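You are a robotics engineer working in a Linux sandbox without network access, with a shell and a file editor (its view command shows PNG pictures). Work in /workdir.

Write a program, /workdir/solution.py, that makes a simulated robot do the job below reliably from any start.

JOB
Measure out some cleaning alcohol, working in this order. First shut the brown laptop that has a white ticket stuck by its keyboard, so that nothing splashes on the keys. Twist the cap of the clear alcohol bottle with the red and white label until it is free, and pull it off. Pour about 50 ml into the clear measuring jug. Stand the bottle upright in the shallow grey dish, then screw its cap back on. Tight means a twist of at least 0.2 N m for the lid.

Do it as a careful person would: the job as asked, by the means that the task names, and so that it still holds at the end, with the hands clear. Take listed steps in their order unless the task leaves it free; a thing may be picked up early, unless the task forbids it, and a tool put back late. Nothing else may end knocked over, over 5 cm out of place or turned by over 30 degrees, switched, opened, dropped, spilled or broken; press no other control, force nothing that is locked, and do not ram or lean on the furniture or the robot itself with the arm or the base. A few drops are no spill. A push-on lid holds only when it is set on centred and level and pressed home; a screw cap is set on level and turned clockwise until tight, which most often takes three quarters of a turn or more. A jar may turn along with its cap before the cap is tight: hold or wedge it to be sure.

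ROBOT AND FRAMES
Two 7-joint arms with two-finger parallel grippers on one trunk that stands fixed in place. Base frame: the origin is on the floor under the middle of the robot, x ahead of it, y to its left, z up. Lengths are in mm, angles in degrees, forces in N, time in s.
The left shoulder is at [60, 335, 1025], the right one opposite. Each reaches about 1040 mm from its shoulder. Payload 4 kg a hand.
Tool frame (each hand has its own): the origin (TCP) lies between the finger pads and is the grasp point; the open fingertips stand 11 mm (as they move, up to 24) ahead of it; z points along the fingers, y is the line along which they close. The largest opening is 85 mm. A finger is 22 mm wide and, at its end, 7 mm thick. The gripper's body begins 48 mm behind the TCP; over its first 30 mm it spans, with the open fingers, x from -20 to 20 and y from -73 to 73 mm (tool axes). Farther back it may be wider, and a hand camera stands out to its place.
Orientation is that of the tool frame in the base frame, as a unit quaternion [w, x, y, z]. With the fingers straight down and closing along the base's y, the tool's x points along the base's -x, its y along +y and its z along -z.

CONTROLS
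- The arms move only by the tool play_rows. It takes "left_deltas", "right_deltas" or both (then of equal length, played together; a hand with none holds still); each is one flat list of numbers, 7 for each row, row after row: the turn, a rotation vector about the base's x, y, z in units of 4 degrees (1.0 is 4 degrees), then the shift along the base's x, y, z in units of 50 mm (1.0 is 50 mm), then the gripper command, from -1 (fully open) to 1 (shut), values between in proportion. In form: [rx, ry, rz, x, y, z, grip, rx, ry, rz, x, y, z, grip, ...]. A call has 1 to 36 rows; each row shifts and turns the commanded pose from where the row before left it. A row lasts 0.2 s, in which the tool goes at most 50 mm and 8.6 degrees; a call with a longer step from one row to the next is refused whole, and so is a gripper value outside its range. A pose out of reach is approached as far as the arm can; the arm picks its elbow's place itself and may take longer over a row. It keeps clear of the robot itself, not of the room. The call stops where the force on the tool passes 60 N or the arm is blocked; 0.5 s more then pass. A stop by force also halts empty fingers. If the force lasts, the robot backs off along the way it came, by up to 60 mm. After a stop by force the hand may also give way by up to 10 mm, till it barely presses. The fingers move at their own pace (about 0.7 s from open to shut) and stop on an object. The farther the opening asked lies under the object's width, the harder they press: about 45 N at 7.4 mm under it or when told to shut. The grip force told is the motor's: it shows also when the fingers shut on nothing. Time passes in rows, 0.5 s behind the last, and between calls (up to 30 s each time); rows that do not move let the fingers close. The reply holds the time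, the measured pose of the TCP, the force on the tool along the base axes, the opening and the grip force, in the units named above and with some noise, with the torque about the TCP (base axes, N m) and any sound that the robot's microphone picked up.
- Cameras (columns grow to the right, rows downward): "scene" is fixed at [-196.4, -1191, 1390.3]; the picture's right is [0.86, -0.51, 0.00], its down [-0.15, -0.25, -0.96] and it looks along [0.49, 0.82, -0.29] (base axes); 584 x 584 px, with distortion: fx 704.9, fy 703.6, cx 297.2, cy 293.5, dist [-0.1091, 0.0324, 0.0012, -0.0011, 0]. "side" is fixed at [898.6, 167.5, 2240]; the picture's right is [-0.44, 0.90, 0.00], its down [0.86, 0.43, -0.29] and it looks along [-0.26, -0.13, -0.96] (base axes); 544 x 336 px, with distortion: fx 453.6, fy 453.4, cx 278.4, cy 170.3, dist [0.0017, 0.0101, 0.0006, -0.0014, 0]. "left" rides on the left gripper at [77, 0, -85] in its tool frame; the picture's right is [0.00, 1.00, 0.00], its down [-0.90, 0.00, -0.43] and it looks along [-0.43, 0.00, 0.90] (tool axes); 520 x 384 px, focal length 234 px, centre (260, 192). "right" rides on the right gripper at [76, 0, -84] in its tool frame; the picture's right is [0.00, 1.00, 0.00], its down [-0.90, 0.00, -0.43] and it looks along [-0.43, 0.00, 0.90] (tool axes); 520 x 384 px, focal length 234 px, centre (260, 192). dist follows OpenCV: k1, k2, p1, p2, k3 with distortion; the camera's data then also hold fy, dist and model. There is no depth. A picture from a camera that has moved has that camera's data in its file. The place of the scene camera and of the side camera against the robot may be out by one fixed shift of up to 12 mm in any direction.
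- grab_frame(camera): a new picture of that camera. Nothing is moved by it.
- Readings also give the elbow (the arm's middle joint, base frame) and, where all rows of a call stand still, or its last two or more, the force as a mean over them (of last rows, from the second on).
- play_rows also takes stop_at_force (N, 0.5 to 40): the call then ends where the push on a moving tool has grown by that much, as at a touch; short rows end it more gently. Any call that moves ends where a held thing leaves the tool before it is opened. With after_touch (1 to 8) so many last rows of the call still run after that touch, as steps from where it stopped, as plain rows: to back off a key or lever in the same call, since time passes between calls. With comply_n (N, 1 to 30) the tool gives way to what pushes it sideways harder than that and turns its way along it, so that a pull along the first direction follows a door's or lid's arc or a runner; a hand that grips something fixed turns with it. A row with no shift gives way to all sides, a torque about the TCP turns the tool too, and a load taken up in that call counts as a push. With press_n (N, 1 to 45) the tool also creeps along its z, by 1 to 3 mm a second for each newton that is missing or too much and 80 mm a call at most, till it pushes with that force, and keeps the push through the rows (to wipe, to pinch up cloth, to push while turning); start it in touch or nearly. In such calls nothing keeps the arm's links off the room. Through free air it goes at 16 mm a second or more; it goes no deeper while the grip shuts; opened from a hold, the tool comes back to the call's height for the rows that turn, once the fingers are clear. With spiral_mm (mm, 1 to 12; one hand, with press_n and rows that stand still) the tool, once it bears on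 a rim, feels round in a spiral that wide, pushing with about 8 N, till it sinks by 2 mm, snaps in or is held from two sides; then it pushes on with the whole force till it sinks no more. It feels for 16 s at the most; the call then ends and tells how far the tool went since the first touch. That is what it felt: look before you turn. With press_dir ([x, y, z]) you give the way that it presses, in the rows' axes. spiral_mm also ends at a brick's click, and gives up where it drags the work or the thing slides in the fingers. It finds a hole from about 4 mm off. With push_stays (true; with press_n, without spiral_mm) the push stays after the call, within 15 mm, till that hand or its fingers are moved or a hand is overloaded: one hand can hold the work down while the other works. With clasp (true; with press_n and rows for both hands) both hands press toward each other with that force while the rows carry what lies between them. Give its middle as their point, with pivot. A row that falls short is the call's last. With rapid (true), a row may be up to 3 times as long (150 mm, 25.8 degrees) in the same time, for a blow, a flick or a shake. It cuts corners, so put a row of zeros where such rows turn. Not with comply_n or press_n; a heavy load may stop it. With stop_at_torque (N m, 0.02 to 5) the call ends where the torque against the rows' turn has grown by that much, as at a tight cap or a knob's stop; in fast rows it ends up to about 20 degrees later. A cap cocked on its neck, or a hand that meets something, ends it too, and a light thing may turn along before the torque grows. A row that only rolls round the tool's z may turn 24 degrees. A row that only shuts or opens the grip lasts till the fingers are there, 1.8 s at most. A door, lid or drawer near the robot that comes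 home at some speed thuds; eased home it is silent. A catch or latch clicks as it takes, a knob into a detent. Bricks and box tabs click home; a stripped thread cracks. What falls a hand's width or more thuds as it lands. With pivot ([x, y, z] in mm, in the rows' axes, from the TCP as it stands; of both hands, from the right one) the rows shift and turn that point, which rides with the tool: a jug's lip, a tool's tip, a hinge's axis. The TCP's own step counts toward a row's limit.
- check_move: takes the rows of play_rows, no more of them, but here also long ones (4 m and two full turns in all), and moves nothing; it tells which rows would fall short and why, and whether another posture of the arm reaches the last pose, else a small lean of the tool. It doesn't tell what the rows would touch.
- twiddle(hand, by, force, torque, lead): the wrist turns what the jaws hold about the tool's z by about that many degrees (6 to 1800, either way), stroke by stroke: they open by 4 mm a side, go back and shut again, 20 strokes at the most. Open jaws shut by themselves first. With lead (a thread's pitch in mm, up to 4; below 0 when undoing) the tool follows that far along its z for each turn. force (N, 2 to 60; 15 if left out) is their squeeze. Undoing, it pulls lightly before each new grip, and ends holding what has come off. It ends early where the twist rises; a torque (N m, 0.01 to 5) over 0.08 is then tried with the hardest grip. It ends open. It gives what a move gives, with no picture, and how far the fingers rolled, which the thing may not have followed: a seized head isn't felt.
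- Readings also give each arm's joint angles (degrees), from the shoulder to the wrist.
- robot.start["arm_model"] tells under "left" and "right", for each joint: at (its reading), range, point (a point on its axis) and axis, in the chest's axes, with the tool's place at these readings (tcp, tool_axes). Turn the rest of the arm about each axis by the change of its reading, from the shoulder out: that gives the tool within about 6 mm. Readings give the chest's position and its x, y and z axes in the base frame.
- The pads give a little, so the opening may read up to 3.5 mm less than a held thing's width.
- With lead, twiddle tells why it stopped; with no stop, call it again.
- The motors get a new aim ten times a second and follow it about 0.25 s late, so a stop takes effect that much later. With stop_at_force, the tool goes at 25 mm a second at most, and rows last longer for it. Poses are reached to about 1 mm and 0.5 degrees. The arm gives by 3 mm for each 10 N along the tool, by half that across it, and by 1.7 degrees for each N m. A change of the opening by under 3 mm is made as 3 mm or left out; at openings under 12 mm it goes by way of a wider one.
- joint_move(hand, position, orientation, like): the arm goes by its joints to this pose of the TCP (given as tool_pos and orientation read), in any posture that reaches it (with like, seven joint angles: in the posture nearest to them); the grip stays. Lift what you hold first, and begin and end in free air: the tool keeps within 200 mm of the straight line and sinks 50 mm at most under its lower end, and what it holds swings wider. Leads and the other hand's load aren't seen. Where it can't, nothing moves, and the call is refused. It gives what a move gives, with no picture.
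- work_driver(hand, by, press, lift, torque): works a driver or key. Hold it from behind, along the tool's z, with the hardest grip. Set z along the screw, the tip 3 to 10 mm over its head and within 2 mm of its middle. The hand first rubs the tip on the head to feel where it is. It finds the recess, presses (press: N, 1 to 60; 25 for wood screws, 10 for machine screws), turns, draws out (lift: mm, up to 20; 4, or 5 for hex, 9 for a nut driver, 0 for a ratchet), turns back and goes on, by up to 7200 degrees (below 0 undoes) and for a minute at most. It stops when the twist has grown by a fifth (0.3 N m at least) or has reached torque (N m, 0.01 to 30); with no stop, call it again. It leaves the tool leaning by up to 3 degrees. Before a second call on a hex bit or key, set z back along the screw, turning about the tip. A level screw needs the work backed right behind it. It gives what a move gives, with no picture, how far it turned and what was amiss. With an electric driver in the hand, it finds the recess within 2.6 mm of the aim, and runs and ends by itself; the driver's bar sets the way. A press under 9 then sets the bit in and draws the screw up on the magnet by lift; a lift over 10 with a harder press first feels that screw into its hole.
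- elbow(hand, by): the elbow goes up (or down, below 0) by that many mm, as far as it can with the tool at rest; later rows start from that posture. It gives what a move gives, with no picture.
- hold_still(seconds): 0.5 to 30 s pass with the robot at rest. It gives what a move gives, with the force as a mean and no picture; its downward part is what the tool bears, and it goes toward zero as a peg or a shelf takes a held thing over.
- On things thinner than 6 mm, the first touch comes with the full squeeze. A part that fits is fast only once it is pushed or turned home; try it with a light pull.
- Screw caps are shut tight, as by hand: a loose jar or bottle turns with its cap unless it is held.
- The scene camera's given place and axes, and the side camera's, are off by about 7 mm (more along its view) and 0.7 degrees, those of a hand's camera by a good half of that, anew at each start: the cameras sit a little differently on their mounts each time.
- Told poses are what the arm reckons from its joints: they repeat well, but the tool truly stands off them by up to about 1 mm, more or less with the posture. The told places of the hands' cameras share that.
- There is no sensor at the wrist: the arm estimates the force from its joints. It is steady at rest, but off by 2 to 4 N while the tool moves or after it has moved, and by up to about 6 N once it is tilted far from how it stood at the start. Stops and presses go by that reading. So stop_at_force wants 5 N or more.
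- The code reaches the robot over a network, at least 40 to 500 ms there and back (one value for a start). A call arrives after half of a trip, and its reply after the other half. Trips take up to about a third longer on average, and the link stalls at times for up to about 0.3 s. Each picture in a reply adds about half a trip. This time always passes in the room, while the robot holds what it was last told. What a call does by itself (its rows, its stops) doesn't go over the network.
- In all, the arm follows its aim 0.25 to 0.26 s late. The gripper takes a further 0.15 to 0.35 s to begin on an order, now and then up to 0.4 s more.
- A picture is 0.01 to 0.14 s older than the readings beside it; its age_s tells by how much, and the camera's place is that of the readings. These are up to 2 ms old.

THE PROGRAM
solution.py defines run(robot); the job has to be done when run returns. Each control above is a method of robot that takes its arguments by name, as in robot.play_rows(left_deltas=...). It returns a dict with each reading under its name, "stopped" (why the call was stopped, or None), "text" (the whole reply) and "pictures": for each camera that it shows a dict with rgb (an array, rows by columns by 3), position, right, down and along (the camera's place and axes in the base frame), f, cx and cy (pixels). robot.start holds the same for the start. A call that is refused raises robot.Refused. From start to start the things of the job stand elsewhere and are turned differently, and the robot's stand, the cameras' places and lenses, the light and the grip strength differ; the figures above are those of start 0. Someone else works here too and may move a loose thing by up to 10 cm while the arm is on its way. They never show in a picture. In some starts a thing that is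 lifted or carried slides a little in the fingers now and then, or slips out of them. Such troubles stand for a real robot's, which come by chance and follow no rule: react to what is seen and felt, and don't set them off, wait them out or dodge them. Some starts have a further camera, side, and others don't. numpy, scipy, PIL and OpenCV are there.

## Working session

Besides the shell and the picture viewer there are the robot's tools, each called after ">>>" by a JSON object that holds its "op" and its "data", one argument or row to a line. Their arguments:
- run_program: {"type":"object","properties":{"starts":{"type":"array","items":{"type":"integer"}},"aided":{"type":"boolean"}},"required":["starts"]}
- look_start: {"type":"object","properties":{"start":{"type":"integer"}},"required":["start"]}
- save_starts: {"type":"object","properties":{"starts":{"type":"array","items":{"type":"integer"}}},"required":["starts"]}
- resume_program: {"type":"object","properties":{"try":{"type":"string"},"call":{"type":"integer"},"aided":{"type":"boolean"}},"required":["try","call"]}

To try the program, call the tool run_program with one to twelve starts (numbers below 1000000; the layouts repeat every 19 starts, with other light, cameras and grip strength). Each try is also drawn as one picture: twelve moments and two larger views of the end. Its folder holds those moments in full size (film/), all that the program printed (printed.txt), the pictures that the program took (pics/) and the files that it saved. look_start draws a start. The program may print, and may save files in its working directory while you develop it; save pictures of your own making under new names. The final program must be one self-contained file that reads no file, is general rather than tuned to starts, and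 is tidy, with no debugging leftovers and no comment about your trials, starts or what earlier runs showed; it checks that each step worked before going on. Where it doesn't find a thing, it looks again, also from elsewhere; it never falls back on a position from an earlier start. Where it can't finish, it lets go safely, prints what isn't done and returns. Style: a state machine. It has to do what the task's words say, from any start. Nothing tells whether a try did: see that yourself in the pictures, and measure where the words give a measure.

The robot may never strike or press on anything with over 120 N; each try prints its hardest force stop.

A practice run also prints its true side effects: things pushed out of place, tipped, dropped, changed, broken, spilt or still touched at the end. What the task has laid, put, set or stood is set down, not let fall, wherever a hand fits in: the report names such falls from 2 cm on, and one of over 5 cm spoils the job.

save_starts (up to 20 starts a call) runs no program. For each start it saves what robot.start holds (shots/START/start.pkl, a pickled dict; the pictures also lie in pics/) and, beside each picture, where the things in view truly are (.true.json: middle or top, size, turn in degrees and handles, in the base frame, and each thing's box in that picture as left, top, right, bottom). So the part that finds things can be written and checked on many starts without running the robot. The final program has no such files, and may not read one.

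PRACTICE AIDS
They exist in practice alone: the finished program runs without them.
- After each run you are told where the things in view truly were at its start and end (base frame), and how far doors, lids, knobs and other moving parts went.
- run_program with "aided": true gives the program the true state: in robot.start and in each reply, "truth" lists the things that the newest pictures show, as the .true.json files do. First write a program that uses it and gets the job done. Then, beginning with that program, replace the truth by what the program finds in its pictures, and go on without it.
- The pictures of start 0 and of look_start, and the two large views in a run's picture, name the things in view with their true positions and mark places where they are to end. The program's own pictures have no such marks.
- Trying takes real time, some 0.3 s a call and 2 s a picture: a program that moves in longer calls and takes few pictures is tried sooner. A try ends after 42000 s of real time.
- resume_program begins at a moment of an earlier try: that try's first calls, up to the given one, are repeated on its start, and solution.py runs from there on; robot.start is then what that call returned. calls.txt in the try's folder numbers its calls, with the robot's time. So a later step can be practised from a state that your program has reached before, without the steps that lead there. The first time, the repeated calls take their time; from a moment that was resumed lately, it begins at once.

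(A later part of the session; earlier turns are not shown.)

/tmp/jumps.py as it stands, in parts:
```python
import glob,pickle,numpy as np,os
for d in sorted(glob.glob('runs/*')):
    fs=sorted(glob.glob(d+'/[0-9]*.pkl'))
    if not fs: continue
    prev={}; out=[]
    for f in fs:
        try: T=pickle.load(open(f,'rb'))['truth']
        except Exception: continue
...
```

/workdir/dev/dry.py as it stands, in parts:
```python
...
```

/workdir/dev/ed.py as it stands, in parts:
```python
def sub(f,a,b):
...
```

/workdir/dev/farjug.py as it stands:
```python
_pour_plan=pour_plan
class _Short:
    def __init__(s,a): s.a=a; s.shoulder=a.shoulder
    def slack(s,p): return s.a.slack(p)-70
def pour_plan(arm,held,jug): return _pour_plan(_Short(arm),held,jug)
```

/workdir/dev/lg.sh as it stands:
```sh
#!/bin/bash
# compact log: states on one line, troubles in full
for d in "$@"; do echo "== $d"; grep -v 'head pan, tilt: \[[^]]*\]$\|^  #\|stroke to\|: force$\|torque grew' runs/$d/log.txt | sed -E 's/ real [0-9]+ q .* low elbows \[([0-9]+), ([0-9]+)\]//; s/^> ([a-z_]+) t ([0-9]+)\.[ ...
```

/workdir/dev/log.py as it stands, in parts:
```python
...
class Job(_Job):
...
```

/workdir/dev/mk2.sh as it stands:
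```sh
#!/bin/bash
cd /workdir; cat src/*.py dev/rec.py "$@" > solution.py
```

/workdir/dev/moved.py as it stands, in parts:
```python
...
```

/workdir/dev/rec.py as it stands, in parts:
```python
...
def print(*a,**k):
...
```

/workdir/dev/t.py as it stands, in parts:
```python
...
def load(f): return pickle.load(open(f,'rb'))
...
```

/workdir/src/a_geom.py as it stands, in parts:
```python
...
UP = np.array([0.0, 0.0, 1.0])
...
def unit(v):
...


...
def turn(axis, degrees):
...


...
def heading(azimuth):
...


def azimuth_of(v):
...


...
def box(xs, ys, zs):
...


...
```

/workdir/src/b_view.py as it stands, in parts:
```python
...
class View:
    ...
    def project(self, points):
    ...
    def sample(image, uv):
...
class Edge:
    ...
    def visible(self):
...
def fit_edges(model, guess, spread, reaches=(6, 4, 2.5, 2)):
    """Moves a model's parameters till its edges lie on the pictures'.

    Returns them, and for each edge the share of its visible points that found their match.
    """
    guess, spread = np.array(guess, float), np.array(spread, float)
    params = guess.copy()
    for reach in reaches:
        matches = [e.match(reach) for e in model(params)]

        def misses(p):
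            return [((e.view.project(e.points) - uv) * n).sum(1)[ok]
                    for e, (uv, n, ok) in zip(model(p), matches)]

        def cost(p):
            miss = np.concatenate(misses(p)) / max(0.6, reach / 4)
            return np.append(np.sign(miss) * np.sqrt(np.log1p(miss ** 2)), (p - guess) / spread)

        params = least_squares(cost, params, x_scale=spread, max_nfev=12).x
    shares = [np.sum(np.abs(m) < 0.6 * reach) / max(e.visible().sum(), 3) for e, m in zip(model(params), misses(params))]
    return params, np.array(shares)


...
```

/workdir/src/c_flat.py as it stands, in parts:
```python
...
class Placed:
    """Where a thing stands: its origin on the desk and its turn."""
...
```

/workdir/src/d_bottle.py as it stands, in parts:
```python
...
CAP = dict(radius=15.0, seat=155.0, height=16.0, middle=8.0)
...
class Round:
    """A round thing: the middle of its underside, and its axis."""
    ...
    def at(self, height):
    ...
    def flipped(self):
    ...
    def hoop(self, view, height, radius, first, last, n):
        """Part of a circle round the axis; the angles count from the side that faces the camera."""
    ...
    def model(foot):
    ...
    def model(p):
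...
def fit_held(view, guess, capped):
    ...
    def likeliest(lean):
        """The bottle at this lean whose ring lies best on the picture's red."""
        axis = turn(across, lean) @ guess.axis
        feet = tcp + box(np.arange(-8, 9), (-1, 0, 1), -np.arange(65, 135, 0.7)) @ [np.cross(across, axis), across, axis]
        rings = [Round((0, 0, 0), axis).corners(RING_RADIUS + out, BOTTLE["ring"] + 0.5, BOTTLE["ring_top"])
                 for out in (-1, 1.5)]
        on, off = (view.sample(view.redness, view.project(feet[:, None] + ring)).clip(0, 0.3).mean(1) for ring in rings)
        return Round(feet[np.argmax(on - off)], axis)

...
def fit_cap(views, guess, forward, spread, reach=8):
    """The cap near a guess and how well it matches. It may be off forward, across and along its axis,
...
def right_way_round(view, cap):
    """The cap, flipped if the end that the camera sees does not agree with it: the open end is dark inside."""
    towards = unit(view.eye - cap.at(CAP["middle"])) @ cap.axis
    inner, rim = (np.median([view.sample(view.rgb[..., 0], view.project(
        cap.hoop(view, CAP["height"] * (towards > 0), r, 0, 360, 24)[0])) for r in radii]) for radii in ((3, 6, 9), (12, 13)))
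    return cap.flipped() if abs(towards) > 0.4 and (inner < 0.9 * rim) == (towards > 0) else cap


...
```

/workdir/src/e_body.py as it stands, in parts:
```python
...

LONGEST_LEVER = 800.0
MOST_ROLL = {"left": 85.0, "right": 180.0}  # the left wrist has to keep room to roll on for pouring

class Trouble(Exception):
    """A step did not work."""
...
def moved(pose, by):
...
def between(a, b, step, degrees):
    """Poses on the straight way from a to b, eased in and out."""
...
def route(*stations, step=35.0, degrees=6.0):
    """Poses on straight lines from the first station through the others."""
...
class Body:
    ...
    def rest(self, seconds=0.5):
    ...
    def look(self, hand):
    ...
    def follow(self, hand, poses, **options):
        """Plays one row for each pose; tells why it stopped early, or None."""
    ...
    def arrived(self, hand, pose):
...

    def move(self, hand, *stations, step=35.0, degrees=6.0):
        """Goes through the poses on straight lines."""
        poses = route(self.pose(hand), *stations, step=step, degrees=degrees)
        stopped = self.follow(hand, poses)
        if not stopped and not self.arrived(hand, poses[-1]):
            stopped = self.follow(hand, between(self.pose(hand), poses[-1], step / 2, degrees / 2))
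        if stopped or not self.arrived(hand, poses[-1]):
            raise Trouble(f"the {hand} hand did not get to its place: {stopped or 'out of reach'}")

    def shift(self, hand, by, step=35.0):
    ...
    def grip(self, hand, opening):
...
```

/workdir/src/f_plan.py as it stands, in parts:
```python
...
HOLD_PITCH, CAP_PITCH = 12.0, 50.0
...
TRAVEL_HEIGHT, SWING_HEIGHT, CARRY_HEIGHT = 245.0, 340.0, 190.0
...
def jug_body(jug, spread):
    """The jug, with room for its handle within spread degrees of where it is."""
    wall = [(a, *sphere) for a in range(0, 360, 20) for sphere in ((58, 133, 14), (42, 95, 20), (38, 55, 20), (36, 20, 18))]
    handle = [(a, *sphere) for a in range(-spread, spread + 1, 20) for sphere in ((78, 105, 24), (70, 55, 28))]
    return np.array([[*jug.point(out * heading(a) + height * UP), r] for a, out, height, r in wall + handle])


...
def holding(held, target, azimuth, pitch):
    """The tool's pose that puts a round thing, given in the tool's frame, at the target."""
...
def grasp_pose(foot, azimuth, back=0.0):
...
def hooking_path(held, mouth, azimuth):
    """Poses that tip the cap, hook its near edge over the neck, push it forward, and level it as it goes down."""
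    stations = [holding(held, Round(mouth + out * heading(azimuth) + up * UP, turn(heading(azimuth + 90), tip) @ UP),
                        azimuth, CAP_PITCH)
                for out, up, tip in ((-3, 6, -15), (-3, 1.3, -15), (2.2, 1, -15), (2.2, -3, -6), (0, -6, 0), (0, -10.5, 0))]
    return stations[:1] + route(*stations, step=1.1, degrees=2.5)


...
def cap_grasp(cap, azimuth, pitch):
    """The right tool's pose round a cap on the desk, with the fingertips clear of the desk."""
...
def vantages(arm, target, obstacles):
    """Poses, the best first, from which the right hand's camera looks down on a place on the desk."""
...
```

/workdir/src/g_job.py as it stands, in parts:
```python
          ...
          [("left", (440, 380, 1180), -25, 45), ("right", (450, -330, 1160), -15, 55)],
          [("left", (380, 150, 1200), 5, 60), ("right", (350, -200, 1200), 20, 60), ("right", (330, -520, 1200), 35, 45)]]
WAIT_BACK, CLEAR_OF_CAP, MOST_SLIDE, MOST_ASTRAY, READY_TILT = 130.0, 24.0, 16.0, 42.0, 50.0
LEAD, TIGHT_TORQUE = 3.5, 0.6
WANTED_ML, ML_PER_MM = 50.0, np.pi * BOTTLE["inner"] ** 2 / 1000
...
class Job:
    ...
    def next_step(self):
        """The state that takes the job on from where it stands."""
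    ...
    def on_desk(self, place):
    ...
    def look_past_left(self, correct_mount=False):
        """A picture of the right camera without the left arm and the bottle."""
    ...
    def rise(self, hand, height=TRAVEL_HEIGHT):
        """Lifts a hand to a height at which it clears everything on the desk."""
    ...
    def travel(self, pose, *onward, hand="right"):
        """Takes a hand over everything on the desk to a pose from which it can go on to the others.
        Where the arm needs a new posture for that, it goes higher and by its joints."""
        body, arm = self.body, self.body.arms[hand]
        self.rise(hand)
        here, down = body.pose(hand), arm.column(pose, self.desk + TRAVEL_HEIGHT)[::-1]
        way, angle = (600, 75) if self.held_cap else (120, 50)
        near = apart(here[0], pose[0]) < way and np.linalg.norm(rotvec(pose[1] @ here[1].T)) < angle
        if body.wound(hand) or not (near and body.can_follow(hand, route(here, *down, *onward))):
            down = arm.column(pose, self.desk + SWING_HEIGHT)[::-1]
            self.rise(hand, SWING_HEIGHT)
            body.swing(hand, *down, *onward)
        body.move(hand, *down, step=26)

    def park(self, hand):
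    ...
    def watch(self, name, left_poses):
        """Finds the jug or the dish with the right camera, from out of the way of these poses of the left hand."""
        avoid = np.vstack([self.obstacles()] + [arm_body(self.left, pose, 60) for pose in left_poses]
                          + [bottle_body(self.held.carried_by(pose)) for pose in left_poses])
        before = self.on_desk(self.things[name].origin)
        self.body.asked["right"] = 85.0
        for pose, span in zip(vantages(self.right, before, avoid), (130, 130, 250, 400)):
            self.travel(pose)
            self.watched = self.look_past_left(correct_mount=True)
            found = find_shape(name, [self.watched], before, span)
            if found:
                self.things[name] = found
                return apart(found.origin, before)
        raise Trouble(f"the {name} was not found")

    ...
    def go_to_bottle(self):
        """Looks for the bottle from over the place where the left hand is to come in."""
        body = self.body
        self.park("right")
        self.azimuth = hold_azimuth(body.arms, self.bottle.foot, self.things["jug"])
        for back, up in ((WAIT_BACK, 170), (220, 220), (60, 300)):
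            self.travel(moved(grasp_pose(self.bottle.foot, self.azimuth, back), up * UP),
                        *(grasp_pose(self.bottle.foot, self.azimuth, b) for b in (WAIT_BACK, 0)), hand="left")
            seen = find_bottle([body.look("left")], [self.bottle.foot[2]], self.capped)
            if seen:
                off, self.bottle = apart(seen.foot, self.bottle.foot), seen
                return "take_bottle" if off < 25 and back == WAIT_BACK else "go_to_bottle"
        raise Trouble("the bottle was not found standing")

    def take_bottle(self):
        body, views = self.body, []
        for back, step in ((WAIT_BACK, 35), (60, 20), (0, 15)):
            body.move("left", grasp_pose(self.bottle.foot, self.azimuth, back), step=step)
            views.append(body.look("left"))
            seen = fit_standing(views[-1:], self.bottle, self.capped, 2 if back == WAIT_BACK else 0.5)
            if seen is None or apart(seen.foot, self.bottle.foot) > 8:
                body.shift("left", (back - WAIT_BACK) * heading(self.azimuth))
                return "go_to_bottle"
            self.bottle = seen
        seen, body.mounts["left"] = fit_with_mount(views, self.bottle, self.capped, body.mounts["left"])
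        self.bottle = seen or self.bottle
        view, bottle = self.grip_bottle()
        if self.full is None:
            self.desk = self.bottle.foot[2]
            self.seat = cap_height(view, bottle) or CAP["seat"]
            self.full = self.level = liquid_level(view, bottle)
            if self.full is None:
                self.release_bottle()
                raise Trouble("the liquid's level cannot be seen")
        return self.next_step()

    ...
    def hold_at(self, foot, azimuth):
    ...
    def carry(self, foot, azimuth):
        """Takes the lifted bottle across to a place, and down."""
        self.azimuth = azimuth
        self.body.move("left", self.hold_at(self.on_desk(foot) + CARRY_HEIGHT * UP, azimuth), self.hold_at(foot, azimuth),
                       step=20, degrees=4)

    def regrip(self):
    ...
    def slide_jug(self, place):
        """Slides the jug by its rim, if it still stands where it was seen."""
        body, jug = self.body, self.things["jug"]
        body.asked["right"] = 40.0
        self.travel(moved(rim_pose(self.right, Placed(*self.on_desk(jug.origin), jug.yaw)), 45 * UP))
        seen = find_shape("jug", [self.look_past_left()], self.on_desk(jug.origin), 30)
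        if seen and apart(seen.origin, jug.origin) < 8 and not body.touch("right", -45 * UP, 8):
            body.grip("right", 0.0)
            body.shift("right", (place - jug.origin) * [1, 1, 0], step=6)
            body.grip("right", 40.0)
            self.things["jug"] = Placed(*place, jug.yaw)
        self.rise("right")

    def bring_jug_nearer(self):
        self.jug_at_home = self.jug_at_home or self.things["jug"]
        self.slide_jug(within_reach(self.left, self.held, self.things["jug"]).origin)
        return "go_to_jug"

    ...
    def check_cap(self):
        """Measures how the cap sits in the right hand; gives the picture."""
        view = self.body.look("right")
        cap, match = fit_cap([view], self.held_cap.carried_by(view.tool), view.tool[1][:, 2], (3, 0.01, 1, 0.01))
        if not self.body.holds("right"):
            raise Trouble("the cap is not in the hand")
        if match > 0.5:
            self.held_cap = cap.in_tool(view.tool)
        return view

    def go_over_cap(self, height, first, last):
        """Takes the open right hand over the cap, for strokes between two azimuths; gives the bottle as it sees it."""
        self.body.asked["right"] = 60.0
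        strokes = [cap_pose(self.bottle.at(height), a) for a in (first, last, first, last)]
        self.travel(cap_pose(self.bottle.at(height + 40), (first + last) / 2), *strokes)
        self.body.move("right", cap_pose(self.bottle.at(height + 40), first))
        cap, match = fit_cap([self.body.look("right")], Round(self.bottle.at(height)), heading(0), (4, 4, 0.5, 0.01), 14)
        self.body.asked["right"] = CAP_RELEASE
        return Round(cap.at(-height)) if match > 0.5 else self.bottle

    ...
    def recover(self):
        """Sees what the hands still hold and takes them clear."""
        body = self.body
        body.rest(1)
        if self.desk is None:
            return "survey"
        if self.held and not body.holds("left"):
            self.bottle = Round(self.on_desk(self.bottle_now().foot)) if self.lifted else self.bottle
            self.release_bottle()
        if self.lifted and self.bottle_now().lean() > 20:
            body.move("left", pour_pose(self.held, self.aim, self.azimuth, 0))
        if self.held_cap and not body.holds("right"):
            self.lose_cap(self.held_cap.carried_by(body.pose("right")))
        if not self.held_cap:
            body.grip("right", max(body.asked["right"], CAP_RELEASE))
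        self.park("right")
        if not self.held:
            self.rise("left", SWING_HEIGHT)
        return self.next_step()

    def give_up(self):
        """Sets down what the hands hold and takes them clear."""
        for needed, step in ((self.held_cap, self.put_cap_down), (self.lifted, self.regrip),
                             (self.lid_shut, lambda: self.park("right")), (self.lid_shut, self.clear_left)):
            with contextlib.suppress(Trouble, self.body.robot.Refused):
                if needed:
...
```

```bash
cd /workdir && cp -r src old/src_2345 && cat dev/ed.py && python3 -c "
import pickle;s=pickle.load(open('shots/0/start.pkl','rb'));print([k for k in s], s.get('stopped','absent'))" && cat > /tmp/e1.py <<'E'
exec(open('/workdir/dev/ed.py').read())
sub(E,'''    def move(self, hand, *stations, step=35.0, degrees=6.0):
        """Goes through the poses on straight lines."""
        poses = route(self.pose(hand), *stations, step=step, degrees=degrees)
        stopped = self.follow(hand, poses)
        if not stopped and not self.arrived(hand, poses[-1]):
            stopped = self.follow(hand, between(self.pose(hand), poses[-1], step / 2, degrees / 2))
        if stopped or not self.arrived(hand, poses[-1]):
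            raise Trouble(f"the {hand} hand did not get to its place: {stopped or 'out of reach'}")
''','''    def move(self, hand, *stations, step=35.0, degrees=6.0, **options):
        """Goes through the poses on straight lines."""
        poses = route(self.pose(hand), *stations, step=step, degrees=degrees)
        stopped = self.follow(hand, poses, **options)
        if not stopped and not self.arrived(hand, poses[-1]):
            stopped = self.follow(hand, between(self.pose(hand), poses[-1], step / 2, degrees / 2), **options)
        if stopped or not self.arrived(hand, poses[-1]):
            raise Trouble(f"the {hand} hand did not get to its place: {stopped or 'out of reach'}")

    def lower(self, hand, *stations):
        """Goes down through the poses slowly, feeling for anything that stands in the way."""
        self.move(hand, *stations, step=26, stop_at_force=IN_THE_WAY)
''')
sub(E,'LONGEST_LEVER = 800.0\n','LONGEST_LEVER, IN_THE_WAY = 800.0, 11.0\n')
sub(G,'''        body.move(hand, *down, step=26)
''','''        high = sum(place[2] > self.desk + TRAVEL_HEIGHT - 40 for place, _ in down)
        body.move(hand, *down[:high], step=26)
        if down[high:]:
            body.lower(hand, *down[high:])
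''')
sub(G,'''        self.body.asked["right"] = 85.0
        for pose, span in zip(vantages(self.right, before, avoid), (130, 130, 250, 400)):
            self.travel(pose)
            self.watched = self.look_past_left(correct_mount=True)
''','''        if not self.held_cap:
            self.body.asked["right"] = 85.0
        for pose, span in zip(vantages(self.right, before, avoid), (130, 130, 250, 400)):
            self.travel(pose)
            self.watched = self.look_past_left(correct_mount=bool(self.held))
''')
sub(G,'''        for back, step in ((WAIT_BACK, 35), (60, 20), (0, 15)):
            body.move("left", grasp_pose(self.bottle.foot, self.azimuth, back), step=step)
''','''        for back, go in ((WAIT_BACK, body.lower), (60, body.move), (0, body.move)):
            go("left", grasp_pose(self.bottle.foot, self.azimuth, back), step=18)
''')
sub(E,'''    def lower(self, hand, *stations):''','''    def lower(self, hand, *stations, step=26.0):''')
sub(E,'''self.move(hand, *stations, step=26, stop_at_force=IN_THE_WAY)''','''self.move(hand, *stations, step=step, stop_at_force=IN_THE_WAY)''')
sub(G,'''        self.body.move("left", self.hold_at(self.on_desk(foot) + CARRY_HEIGHT * UP, azimuth), self.hold_at(foot, azimuth),
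                       step=20, degrees=4)
''','''        self.body.move("left", self.hold_at(self.on_desk(foot) + CARRY_HEIGHT * UP, azimuth), step=20, degrees=4)
        self.body.lower("left", self.hold_at(foot, azimuth))
''')
sub(G,'''            body.grip("right", 0.0)
            body.shift("right", (place - jug.origin)''','''            self.jug_at_home = self.jug_at_home or jug
            body.grip("right", 0.0)
            body.shift("right", (place - jug.origin)''')
sub(G,'''        self.jug_at_home = self.jug_at_home or self.things["jug"]
''','')
sub(G,'''        body = self.body
        body.rest(1)
        if self.desk is None:''','''        body = self.body
        bumped = self.lid_shut and body.reply["stopped"]
        body.rest(1)
        if self.desk is None:''')
sub(G,'''            self.rise("left", SWING_HEIGHT)
        return self.next_step()
''','''            self.rise("left", SWING_HEIGHT)
        return "find_jug" if bumped else self.next_step()

    def find_jug(self):
        """Looks for the jug anew, since it may have been moved into a hand's way."""
        self.watch("jug", [])
        return self.next_step()
''')
E
python3 /tmp/e1.py && diff -r old/src_2345 src | head -100; awk 'length>120{print FILENAME": "FNR": "length}' src/*.py
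```

```text
def sub(f,a,b):
    s=open(f).read(); assert s.count(a)==1,(f,a,s.count(a)); open(f,'w').write(s.replace(a,b))
def block(f,start,end,new):
    s=open(f).read(); assert s.count(start)==1,(f,start,s.count(start)); i=s.index(start); j=s.index(end,i+1) if end else len(s); open(f,'w').write(s[:i]+new+s[j:])
A,B,C,D,E,F,G=['/workdir/src/'+n+'.py' for n in 'a_geom b_view c_flat d_bottle e_body f_plan g_job'.split()]
['stopped', 'text', 'clock', 'left_tool_pos', 'left_orientation', 'left_force', 'left_ft_torque', 'left_grip_width', 'left_gripper_force', 'left_joint angles', 'left_elbow', 'right_tool_pos', 'right_orientation', 'right_force', 'right_ft_torque', 'right_grip_width', 'right_gripper_force', 'right_joint angles', 'right_elbow', 'chest position', 'chest axes', 'pictures', 'arm_model'] None
diff -r old/src_2345/e_body.py src/e_body.py
4c4
< LONGEST_LEVER = 800.0
---
> LONGEST_LEVER, IN_THE_WAY = 800.0, 11.0
179c179
<     def move(self, hand, *stations, step=35.0, degrees=6.0):
---
>     def move(self, hand, *stations, step=35.0, degrees=6.0, **options):
182c182
<         stopped = self.follow(hand, poses)
---
>         stopped = self.follow(hand, poses, **options)
184c184
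<             stopped = self.follow(hand, between(self.pose(hand), poses[-1], step / 2, degrees / 2))
---
>             stopped = self.follow(hand, between(self.pose(hand), poses[-1], step / 2, degrees / 2), **options)
186a187,190
> 
>     def lower(self, hand, *stations, step=26.0):
>         """Goes down through the poses slowly, feeling for anything that stands in the way."""
>         self.move(hand, *stations, step=step, stop_at_force=IN_THE_WAY)
diff -r old/src_2345/g_job.py src/g_job.py
146c146,149
<         body.move(hand, *down, step=26)
---
>         high = sum(place[2] > self.desk + TRAVEL_HEIGHT - 40 for place, _ in down)
>         body.move(hand, *down[:high], step=26)
>         if down[high:]:
>             body.lower(hand, *down[high:])
158c161,162
<         self.body.asked["right"] = 85.0
---
>         if not self.held_cap:
>             self.body.asked["right"] = 85.0
161c165
<             self.watched = self.look_past_left(correct_mount=True)
---
>             self.watched = self.look_past_left(correct_mount=bool(self.held))
222,223c226,227
<         for back, step in ((WAIT_BACK, 35), (60, 20), (0, 15)):
<             body.move("left", grasp_pose(self.bottle.foot, self.azimuth, back), step=step)
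---
>         for back, go in ((WAIT_BACK, body.lower), (60, body.move), (0, body.move)):
>             go("left", grasp_pose(self.bottle.foot, self.azimuth, back), step=18)
276,277c280,281
<         self.body.move("left", self.hold_at(self.on_desk(foot) + CARRY_HEIGHT * UP, azimuth), self.hold_at(foot, azimuth),
<                        step=20, degrees=4)
---
>         self.body.move("left", self.hold_at(self.on_desk(foot) + CARRY_HEIGHT * UP, azimuth), step=20, degrees=4)
>         self.body.lower("left", self.hold_at(foot, azimuth))
314a319
>             self.jug_at_home = self.jug_at_home or jug
322d326
<         self.jug_at_home = self.jug_at_home or self.things["jug"]
640a645
>         bumped = self.lid_shut and body.reply["stopped"]
655a661,665
>         return "find_jug" if bumped else self.next_step()
> 
>     def find_jug(self):
>         """Looks for the jug anew, since it may have been moved into a hand's way."""
>         self.watch("jug", [])
src/b_view.py: 145: 121
src/d_bottle.py: 194: 121
src/d_bottle.py: 276: 126
src/f_plan.py: 36: 124
src/f_plan.py: 96: 124
src/g_job.py: 9: 122
src/g_job.py: 442: 121
```

```bash
cd /workdir && cat > /tmp/e2.py <<'E'
exec(open('/workdir/dev/ed.py').read())
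sub(B,'''    shares = [np.sum(np.abs(m) < 0.6 * reach) / max(e.visible().sum(), 3) for e, m in zip(model(params), misses(params))]
    return params, np.array(shares)
''','''    found = [np.sum(np.abs(miss) < 0.6 * reach) for miss in misses(params)]
    return params, found / np.maximum([e.visible().sum() for e in model(params)], 3)
''')
sub(D,'''        feet = tcp + box(np.arange(-8, 9), (-1, 0, 1), -np.arange(65, 135, 0.7)) @ [np.cross(across, axis), across, axis]
''','''        shifts = box(np.arange(-8, 9), (-1, 0, 1), -np.arange(65, 135, 0.7))
        feet = tcp + shifts @ [np.cross(across, axis), across, axis]
''')
sub(D,'''    inner, rim = (np.median([view.sample(view.rgb[..., 0], view.project(
        cap.hoop(view, CAP["height"] * (towards > 0), r, 0, 360, 24)[0])) for r in radii]) for radii in ((3, 6, 9), (12, 13)))
    return cap.flipped() if abs(towards) > 0.4 and (inner < 0.9 * rim) == (towards > 0) else cap
''','''    hoops = np.array([cap.hoop(view, CAP["height"] * (towards > 0), r, 0, 360, 24)[0] for r in (3, 6, 9, 12, 13)])
    red = view.sample(view.rgb[..., 0], view.project(hoops))
    hollow = np.median(red[:3]) < 0.9 * np.median(red[3:])
    return cap.flipped() if abs(towards) > 0.4 and hollow == (towards > 0) else cap
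''')
sub(F,'''    wall = [(a, *sphere) for a in range(0, 360, 20) for sphere in ((58, 133, 14), (42, 95, 20), (38, 55, 20), (36, 20, 18))]
''','''    wall = [(a, *sphere) for a in range(0, 360, 20)
            for sphere in ((58, 133, 14), (42, 95, 20), (38, 55, 20), (36, 20, 18))]
''')
sub(F,'''    stations = [holding(held, Round(mouth + out * heading(azimuth) + up * UP, turn(heading(azimuth + 90), tip) @ UP),
                        azimuth, CAP_PITCH)
                for out, up, tip in ((-3, 6, -15), (-3, 1.3, -15), (2.2, 1, -15), (2.2, -3, -6), (0, -6, 0), (0, -10.5, 0))]
''','''    steps = (-3, 6, -15), (-3, 1.3, -15), (2.2, 1, -15), (2.2, -3, -6), (0, -6, 0), (0, -10.5, 0)
    stations = [holding(held, Round(mouth + out * heading(azimuth) + up * UP, turn(heading(azimuth + 90), tip) @ UP),
                        azimuth, CAP_PITCH) for out, up, tip in steps]
''')
sub(G,'''          [("left", (380, 150, 1200), 5, 60), ("right", (350, -200, 1200), 20, 60), ("right", (330, -520, 1200), 35, 45)]]
''','''          [("left", (380, 150, 1200), 5, 60), ("right", (350, -200, 1200), 20, 60),
           ("right", (330, -520, 1200), 35, 45)]]
''')
sub(G,'''        cap, match = fit_cap([self.body.look("right")], Round(self.bottle.at(height)), heading(0), (4, 4, 0.5, 0.01), 14)
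''','''        view = self.body.look("right")
        cap, match = fit_cap([view], Round(self.bottle.at(height)), heading(0), (4, 4, 0.5, 0.01), 14)
''')
E
python3 /tmp/e2.py; awk 'length>120{print FILENAME": "FNR": "length}' src/*.py; cat dev/t_held.py | head -30; dev/mk2.sh dev/log.py dev/strokes.py dev/dry.py dev/moved.py dev/farjug.py; python3 -c "import solution"
```

```text
exec(open('/workdir/dev/t.py').read())
import inspect
src=open('/workdir/src/d_bottle.py').read(); i=src.index('def fit_held'); j=src.index('def cap_height')
exec(src[i:j].replace('def fit_held','def fit_all').replace('return bottle if match >','return fits #'))
def one(d):
    out=[]
    rng=np.random.default_rng(1)
    for v in rviews(d,'*_left'):
        if not 55<v.opening<63 or 'alcohol bottle' not in v.truth: continue
        tag=v.name.split('_',1)[1]
        if tag.startswith(('uncap','tighten')) and rng.random()<0.85: continue
        T=v.truth; tb=T['alcohol bottle']
        capped=np.linalg.norm(np.array(T['lid']['centre'])-tb['centre'])<95
        g=Round([-78.6,0,17.5],[0.979,0,-0.2])
        for k in range(2):
            gg=g.carried_by(v.tool)
            if k: gg=gg.changed(gg.axis*rng.uniform(3,9),v.tool[1][:,1]*rng.uniform(-8,8))
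            t=time.time(); fits=fit_all(v,gg,capped); t=time.time()-t
            b,m=max(fits,key=lambda f:f[1])
            rival=max([f[1] for f in fits if np.linalg.norm(f[0].foot-b.foot)>6] or [0])
            out.append((d[-12:],v.name,k,bool(capped),round(float(m),2),round(float(rival),2),round(float(np.linalg.norm(b.at(84)-tb['centre'])),1),round(b.lean()-tb.get('tilt',0),1),b.in_tool(v.tool).foot.round(1).tolist(),round(t,1)))
    return out
R=sum(pmap(one,sorted(glob.glob('/workdir/runs/02[2-5]*'))),[])
print(len(R))
m=np.array([r[4] for r in R]); print('match pct',np.percentile(m,[0,1,5,25,50]),'rival',np.percentile([r[5] for r in R],[50,90,99,100]),'time',np.percentile([r[-1] for r in R],[50,100]))
for r in R:
    if r[4]<0.68 or r[6]>3.5 or abs(r[7])>2.5 or r[5]>r[4]-0.03: print(r)
```

>>> {"op": "run_program", "data": {
  "starts": [220,227],
  "aided": true
}}

```text
start 220: the program ran to its end; ended at 635 s after 281 calls; force stops 0; side effects: none; picture: runs/029_start220/film.png
truly, at the start (base frame, mm): ticketed laptop lid middle [809.0, 344.0, 914.0], turned to 70.0 degrees (shut 0.0, open 112.0); alcohol bottle middle [558.0, 60.0, 844.0], turned 36.0 degrees; measuring jug middle [516.0, -218.0, 832.0], turned 83.0 degrees; parts dish middle [750.0, -20.0, 766.0], turned 90.0 degrees; lid middle [558.0, 60.0, 923.0], turned 36.0 degrees
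truly, at the end (base frame, mm): ticketed laptop lid middle [718.0, 342.0, 786.0], turned to -0.0 degrees (shut 0.0, open 112.0); alcohol bottle middle [748.0, -23.0, 848.0], turned 34.0 degrees; measuring jug middle [516.0, -218.0, 832.0], turned 83.0 degrees; parts dish middle [750.0, -20.0, 766.0], turned 90.0 degrees; lid middle [748.0, -23.0, 928.0], turned 175.0 degrees; mains lead middle [902.0, -120.0, 772.0]; charger lead middle [799.0, -200.0, 763.0]; ticketed laptop middle [720.0, 342.0, 770.0], turned -89.0 degrees; loose mains plug middle [1014.0, -141.0, 767.0], turned -33.0 degrees; laptop charger middle [850.0, -300.0, 775.0], turned 0.0 degrees; charger tip middle [989.0, -260.0, 765.0], turned 11.0 degrees
truly, parts that move: ticketed laptop lid turns from 0 (shut) to 112 (open) degrees: 70 at the start, -0 to 70 on the way, -0 at the end; ticketed laptop test button slides from 0 (shut) to 2 (open) mm: -0 at the start, -0 to -0 on the way, -0 at the end; right desk top drawer slides from 0 (shut) to 430 (open) mm: 0 at the start, 0 to 0 on the way, 0 at the end; right desk second drawer slides from 0 (shut) to 430 (open) mm: 0 at the start, 0 to 0 on the way, 0 at the end

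start 227: the program ran to its end; ended at 628 s after 334 calls; force stops 0; side effects: none; picture: runs/029_start227/film.png
truly, at the start (base frame, mm): ticketed laptop lid middle [809.0, 194.0, 914.0], turned to 70.0 degrees (shut 0.0, open 112.0); alcohol bottle middle [503.0, -83.0, 844.0], turned 134.0 degrees; measuring jug middle [616.0, -449.0, 832.0], turned 113.0 degrees; parts dish middle [750.0, -170.0, 766.0], turned 90.0 degrees; lid middle [503.0, -83.0, 923.0], turned 133.0 degrees
truly, at the end (base frame, mm): ticketed laptop lid middle [718.0, 192.0, 786.0], turned to -0.0 degrees (shut 0.0, open 112.0); alcohol bottle middle [750.0, -169.0, 848.0], turned 126.0 degrees; measuring jug middle [594.0, -425.0, 832.0], turned 114.0 degrees; parts dish middle [750.0, -170.0, 766.0], turned 90.0 degrees; lid middle [750.0, -169.0, 927.0], turned -120.0 degrees; mains lead middle [902.0, -270.0, 772.0]; charger lead middle [799.0, -350.0, 763.0]; ticketed laptop middle [720.0, 192.0, 770.0], turned -89.0 degrees; loose mains plug middle [1014.0, -291.0, 767.0], turned -33.0 degrees; laptop charger middle [850.0, -450.0, 775.0], turned 0.0 degrees; charger tip middle [989.0, -410.0, 765.0], turned 11.0 degrees
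truly, parts that move: ticketed laptop lid turns from 0 (shut) to 112 (open) degrees: 70 at the start, -0 to 70 on the way, -0 at the end; ticketed laptop power button slides from 0 (shut) to 2 (open) mm: -0 at the start, -0 to -0 on the way, -0 at the end; ticketed laptop test button slides from 0 (shut) to 2 (open) mm: -0 at the start, -0 to -0 on the way, -0 at the end; right desk top drawer slides from 0 (shut) to 430 (open) mm: 0 at the start, 0 to 0 on the way, 0 at the end; right desk second drawer slides from 0 (shut) to 430 (open) mm: 0 at the start, 0 to 0 on the way, 0 at the end
```

```bash
cd /workdir && N=45 W=190 dev/lg.sh 029_start220 029_start227; python3 /tmp/jumps.py | tail -2 | cut -c1-300
```

```text
== 029_start220
>survey 0 >shut_lid 33 >go_to_bottle 70 
   TEST NUDGE 0 [-77.3   8.7   0. ]
>go_to_bottle 87 >take_bottle 92 >uncap 118 >put_cap_down 199 >go_to_jug 227 
   TEST NUDGE 1 [-63.8 -47.6   0. ]
>go_to_jug 238 >pour 257 >measure 269 
POUR full 84.3 from 67.5 tilt 90 to 67.41197277904553 held [-79.   -0.7  16.6] [0.979, 0.005, -0.202]
>go_to_dish 272 
   TEST NUDGE 2 [-53.2 -58.1   0. ]
>go_to_dish 294 >stand_bottle 311 >fetch_cap 333 
   TEST NUDGE 3 [-72.2  -2.6   0. ]
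>fetch_cap 344 >fetch_cap 378 >put_cap_down 406 >go_to_bottle 432 >take_bottle 451 >fetch_cap 476 >set_cap 504 >tighten 545 >let_go 625 >report 634 
About 51 ml were poured.
The job is done.
>end 634 real 1828 

== 029_start227
>survey 0 >shut_lid 31 >go_to_bottle 63 
   TEST NUDGE 0 [-82.  -36.3   0. ]
>go_to_bottle 76 >take_bottle 80 >uncap 99 >put_cap_down 167 >go_to_jug 190 
   TEST NUDGE 1 [  3.7 -93.    0. ]
>go_to_jug 201 >bring_jug_nearer 204 >go_to_jug 230 >pour 255 >measure 264 
POUR full 72.9 from 56.1 tilt 90 to 55.66458768252567 held [-78.7  -0.5  16.7] [0.982, 0.0, -0.19]
>go_to_dish 266 
   TEST NUDGE 2 [-83.4  -7.4   0. ]
>go_to_dish 283 >stand_bottle 297 >fetch_cap 313 
   TEST NUDGE 3 [-28.1  73.4   0. ]
>search_cap 327 >fetch_cap 352 >put_cap_down 381 
   [play_rows] stopped in row 9 (right hand): the held thing left the tool; the commanded pose is now the measured one
put_cap_down: the right hand did not get to its place: stopped in row 9 (right hand): the held thing left the tool; the commanded pose is now the measured one
>recover 392 >find_jug 409 >search_cap 412 >fetch_cap 417 >put_cap_down 443 >go_to_bottle 464 >take_bottle 479 >fetch_cap 499 >set_cap 524 >tighten 556 >let_go 620 >report 627 
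About 52 ml were poured.
The job is done.
>end 627 real 1730 

runs/029_start220 57 True ['005_shut_lid_left. ticketed laptop lid 91']
runs/029_start227 63 True ['005_shut_lid_left. ticketed laptop lid 91', '023_go_to_jug_righ measuring jug 33']
```

View /workdir/runs/029_start220/film.png

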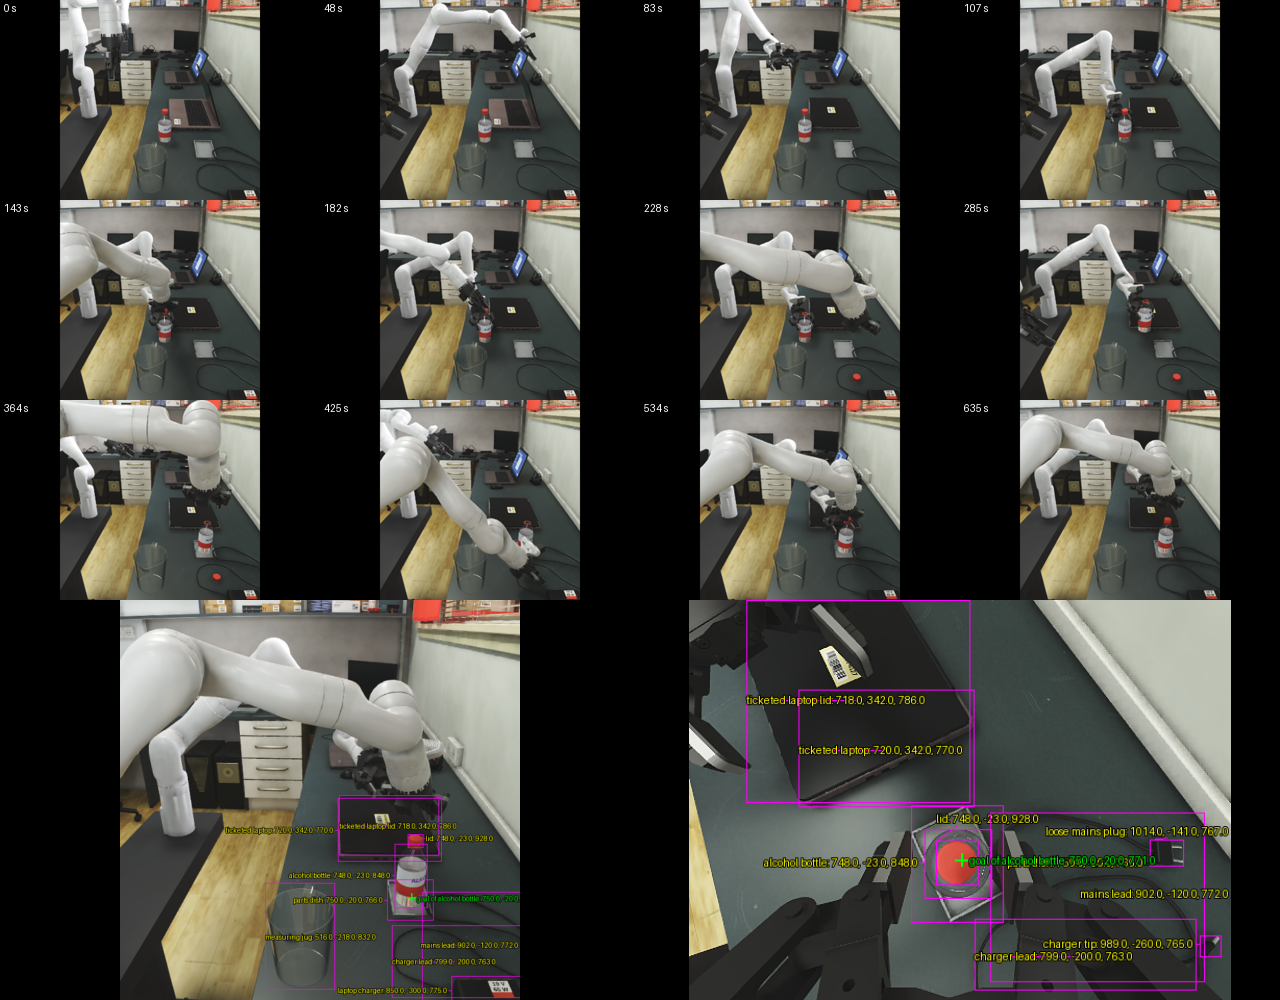

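```bash
cd /workdir && python3 - <<'E'
import pickle,glob,numpy as np
for d in ('027_start220','029_start220'):
    for f in sorted(glob.glob(f'runs/{d}/0[1-4]*_right.pkl')):
        if 'cap' not in f: continue
        p=pickle.load(open(f,'rb')); L=p['last']
        print(f[5:],L['clock'],L['right_tool_pos'],np.round(L['right_orientation'],2),p['truth']['measuring jug']['centre'],p['truth']['lid']['centre'])
E
cat dev/probe.py; cat runs/028_start220/log.txt | cut -c1-220 | head -40; grep -n '^> ' runs/027_start220/log.txt | cut -c1-60 | head -14; grep '^> end' runs/026*/log.txt runs/027*/log.txt
```

```text
027_start220/013_uncap_right.pkl 129.4 [551.7, 60.9, 980.3] [ 0.02  0.94 -0.06  0.34] [516.0, -218.0, 832.0] [558.0, 60.0, 924.0]
027_start220/018_uncap_right.pkl 195.8 [556.5, 53.9, 1004.2] [-0.23  0.7   0.62  0.26] [516.0, -218.0, 832.0] [557.0, 61.0, 987.0]
027_start220/019_put_cap_down_right.pkl 213.8 [685.9, -304.1, 855.0] [-0.11  0.89  0.3   0.32] [516.0, -218.0, 832.0] [691.0, -300.0, 768.0]
027_start220/035_fetch_cap_right.pkl 482.9 [618.3, -302.0, 858.9] [-0.12  0.68  0.72  0.12] [498.0, -283.0, 832.0] [691.0, -300.0, 768.0]
027_start220/036_fetch_cap_right.pkl 501.3 [691.7, -300.3, 862.5] [ 0.02  0.98 -0.11  0.17] [498.0, -283.0, 832.0] [691.0, -300.0, 768.0]
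027_start220/037_fetch_cap_right.pkl 511.9 [685.2, -302.9, 857.9] [-0.09  0.9   0.26  0.33] [498.0, -283.0, 832.0] [691.0, -300.0, 768.0]
027_start220/038_put_cap_down_right.pkl 538.0 [685.4, -304.9, 857.8] [-0.11  0.89  0.3   0.32] [498.0, -283.0, 832.0] [691.0, -300.0, 768.0]
027_start220/044_fetch_cap_right.pkl 589.0 [685.4, -303.7, 857.5] [-0.1   0.9   0.27  0.33] [498.0, -283.0, 832.0] [691.0, -300.0, 768.0]
027_start220/047_set_cap_right.pkl 614.3 [728.3, -74.5, 972.6] [-0.19  0.77  0.53  0.28] [498.0, -283.0, 832.0] [731.0, -68.0, 952.0]
029_start220/013_uncap_right.pkl 132.9 [551.8, 61.1, 980.9] [ 0.02  0.94 -0.06  0.34] [516.0, -218.0, 832.0] [558.0, 60.0, 924.0]
029_start220/018_uncap_right.pkl 199.7 [556.8, 54.0, 1004.9] [-0.23  0.7   0.62  0.26] [516.0, -218.0, 832.0] [558.0, 60.0, 988.0]
029_start220/019_put_cap_down_right.pkl 223.8 [767.1, -205.4, 855.7] [-0.13  0.87  0.36  0.32] [516.0, -218.0, 832.0] [772.0, -201.0, 768.0]
029_start220/035_fetch_cap_right.pkl 344.7 [697.2, -210.4, 857.0] [-0.2   0.76  0.55  0.28] [516.0, -218.0, 832.0] [772.0, -201.0, 768.0]
029_start220/036_fetch_cap_right.pkl 378.2 [766.0, -202.8, 862.0] [-0.05  0.93  0.13  0.34] [516.0, -218.0, 832.0] [772.0, -201.0, 768.0]
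029_start220/037_fetch_cap_right.pkl 393.2 [765.4, -199.4, 857.7] [ 0.06  0.92 -0.16  0.34] [516.0, -218.0, 832.0] [772.0, -201.0, 768.0]
029_start220/038_put_cap_down_right.pkl 428.5 [765.6, -203.7, 858.7] [-0.07  0.92  0.2   0.34] [516.0, -218.0, 832.0] [772.0, -201.0, 768.0]
029_start220/044_fetch_cap_right.pkl 491.6 [766.5, -203.7, 858.0] [-0.07  0.92  0.21  0.33] [516.0, -218.0, 832.0] [772.0, -201.0, 768.0]
029_start220/047_set_cap_right.pkl 516.8 [728.6, -74.0, 972.5] [-0.2   0.77  0.53  0.28] [516.0, -218.0, 832.0] [731.0, -67.0, 953.0]
def run(robot):
    def tell(tag):
        o=robot.grab_frame(camera='scene')
        j=[t for t in o.get('truth',[]) if 'jug' in t['name']]
        b=body.reply
        print(tag,b['clock'],b['right_tool_pos'],b['right_force'],b['right_grip_width'],j and (j[0]['centre'],j[0]['yaw']))
    body=Body.__new__(Body); body.robot=robot; body.reply=robot.hold_still(seconds=0.5); body.asked={'left':85.,'right':60.}; body.settled=True
    tell('start')
    for k in range(10):
        p,a=body.pose('right')
        if p[2]<865: break
        s=body.follow('right',[(p-25*UP,a)]); tell(str(s)[:30])
        if s: break
1:> survey t 0.0 real 0 q [-59, 4, -5, 83, 0, 93, -126] [40,
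7:> shut_lid t 33.7 real 98 q [21, -32, -11, 130, 34, 38, -5
11:> go_to_bottle t 70.4 real 217 q [17, 27, 41, 82, -25, 64
14:> go_to_bottle t 87.6 real 266 q [-27, 33, 1, 132, 101, -
16:> take_bottle t 92.7 real 282 q [-22, 36, -2, 120, 96, -7
24:> uncap t 114.7 real 349 q [-9, 64, -10, 113, 75, -69, -1
41:> put_cap_down t 195.8 real 759 q [-9, 63, -10, 113, 76, 
44:> go_to_jug t 217.5 real 868 q [-9, 63, -10, 113, 76, -68
47:> go_to_jug t 229.0 real 917 q [-9, 63, -10, 113, 76, -68
51:> pour t 246.1 real 986 q [28, 43, -12, 109, 16, -48, 0] 
54:> measure t 256.5 real 1026 q [29, 43, -12, 109, 16, -48,
58:> go_to_dish t 258.9 real 1037 q [29, 43, -12, 109, 16, -
62:> go_to_dish t 277.0 real 1105 q [-10, 58, -15, 97, 83, -
65:> stand_bottle t 290.5 real 1163 q [-13, 61, -13, 85, 93,
runs/026_start197/log.txt:> end t 420.9 real 4038
runs/026_start204/log.txt:> end t 412.0 real 3962
runs/026_start210/log.txt:> end t 388.1 real 3873
runs/026_start211/log.txt:> end t 398.7 real 4777
runs/026_start212/log.txt:> end t 416.0 real 3991
runs/026_start213/log.txt:> end t 398.2 real 3999
runs/026_start214/log.txt:> end t 428.0 real 3964
runs/026_start215/log.txt:> end t 390.2 real 3806
runs/026_start216/log.txt:> end t 387.9 real 4291
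runs/026_start217/log.txt:> end t 435.1 real 4011
runs/026_start218/log.txt:> end t 476.4 real 3999
runs/026_start219/log.txt:> end t 478.8 real 3975
runs/027_start220/log.txt:> end t 732.2 real 2584
runs/027_start221/log.txt:> end t 692.9 real 2562
runs/027_start222/log.txt:> end t 461.8 real 1782
runs/027_start224/log.txt:> end t 511.2 real 2011
runs/027_start226/log.txt:> end t 659.1 real 2448
runs/027_start238/log.txt:> end t 612.1 real 2288cat: runs/028_start220/log.txt: No such file or directory
```

```bash
cd /workdir && cat > dev/bump.py <<'E'
_B=[0]
def _bump(self):
    _B[0]+=1
    if _B[0]>1:
        print('   jug now',self.things['jug'].origin); return 'report'
    jug=self.things['jug']; az=azimuth_of(jug.origin-self.right.shoulder)
    k=int(abs(self.body.robot.start['left_tool_pos'][0]*10))%3
    spot=self.on_desk(jug.origin)+(100,85,110)[k]*heading(az+(90,20,-90)[k])
    self.things['jug']=Placed(*(jug.origin+80*unit((jug.origin-spot)*[1,1,0])),jug.yaw)
    print('   case',k,'jug was',jug.origin)
    self.body.asked['right']=60.
    try: self.travel(moved(cap_grasp(Round(spot),az,(70,50,70)[k]),30*UP))
    finally: print('   at',self.body.reply['right_tool_pos'],self.body.reply['right_force'])
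    return 'recover'
Job.go_to_bottle=_bump
E
dev/mk2.sh dev/log.py dev/bump.py; python3 -c "import solution"
```

```text
(no output)
```

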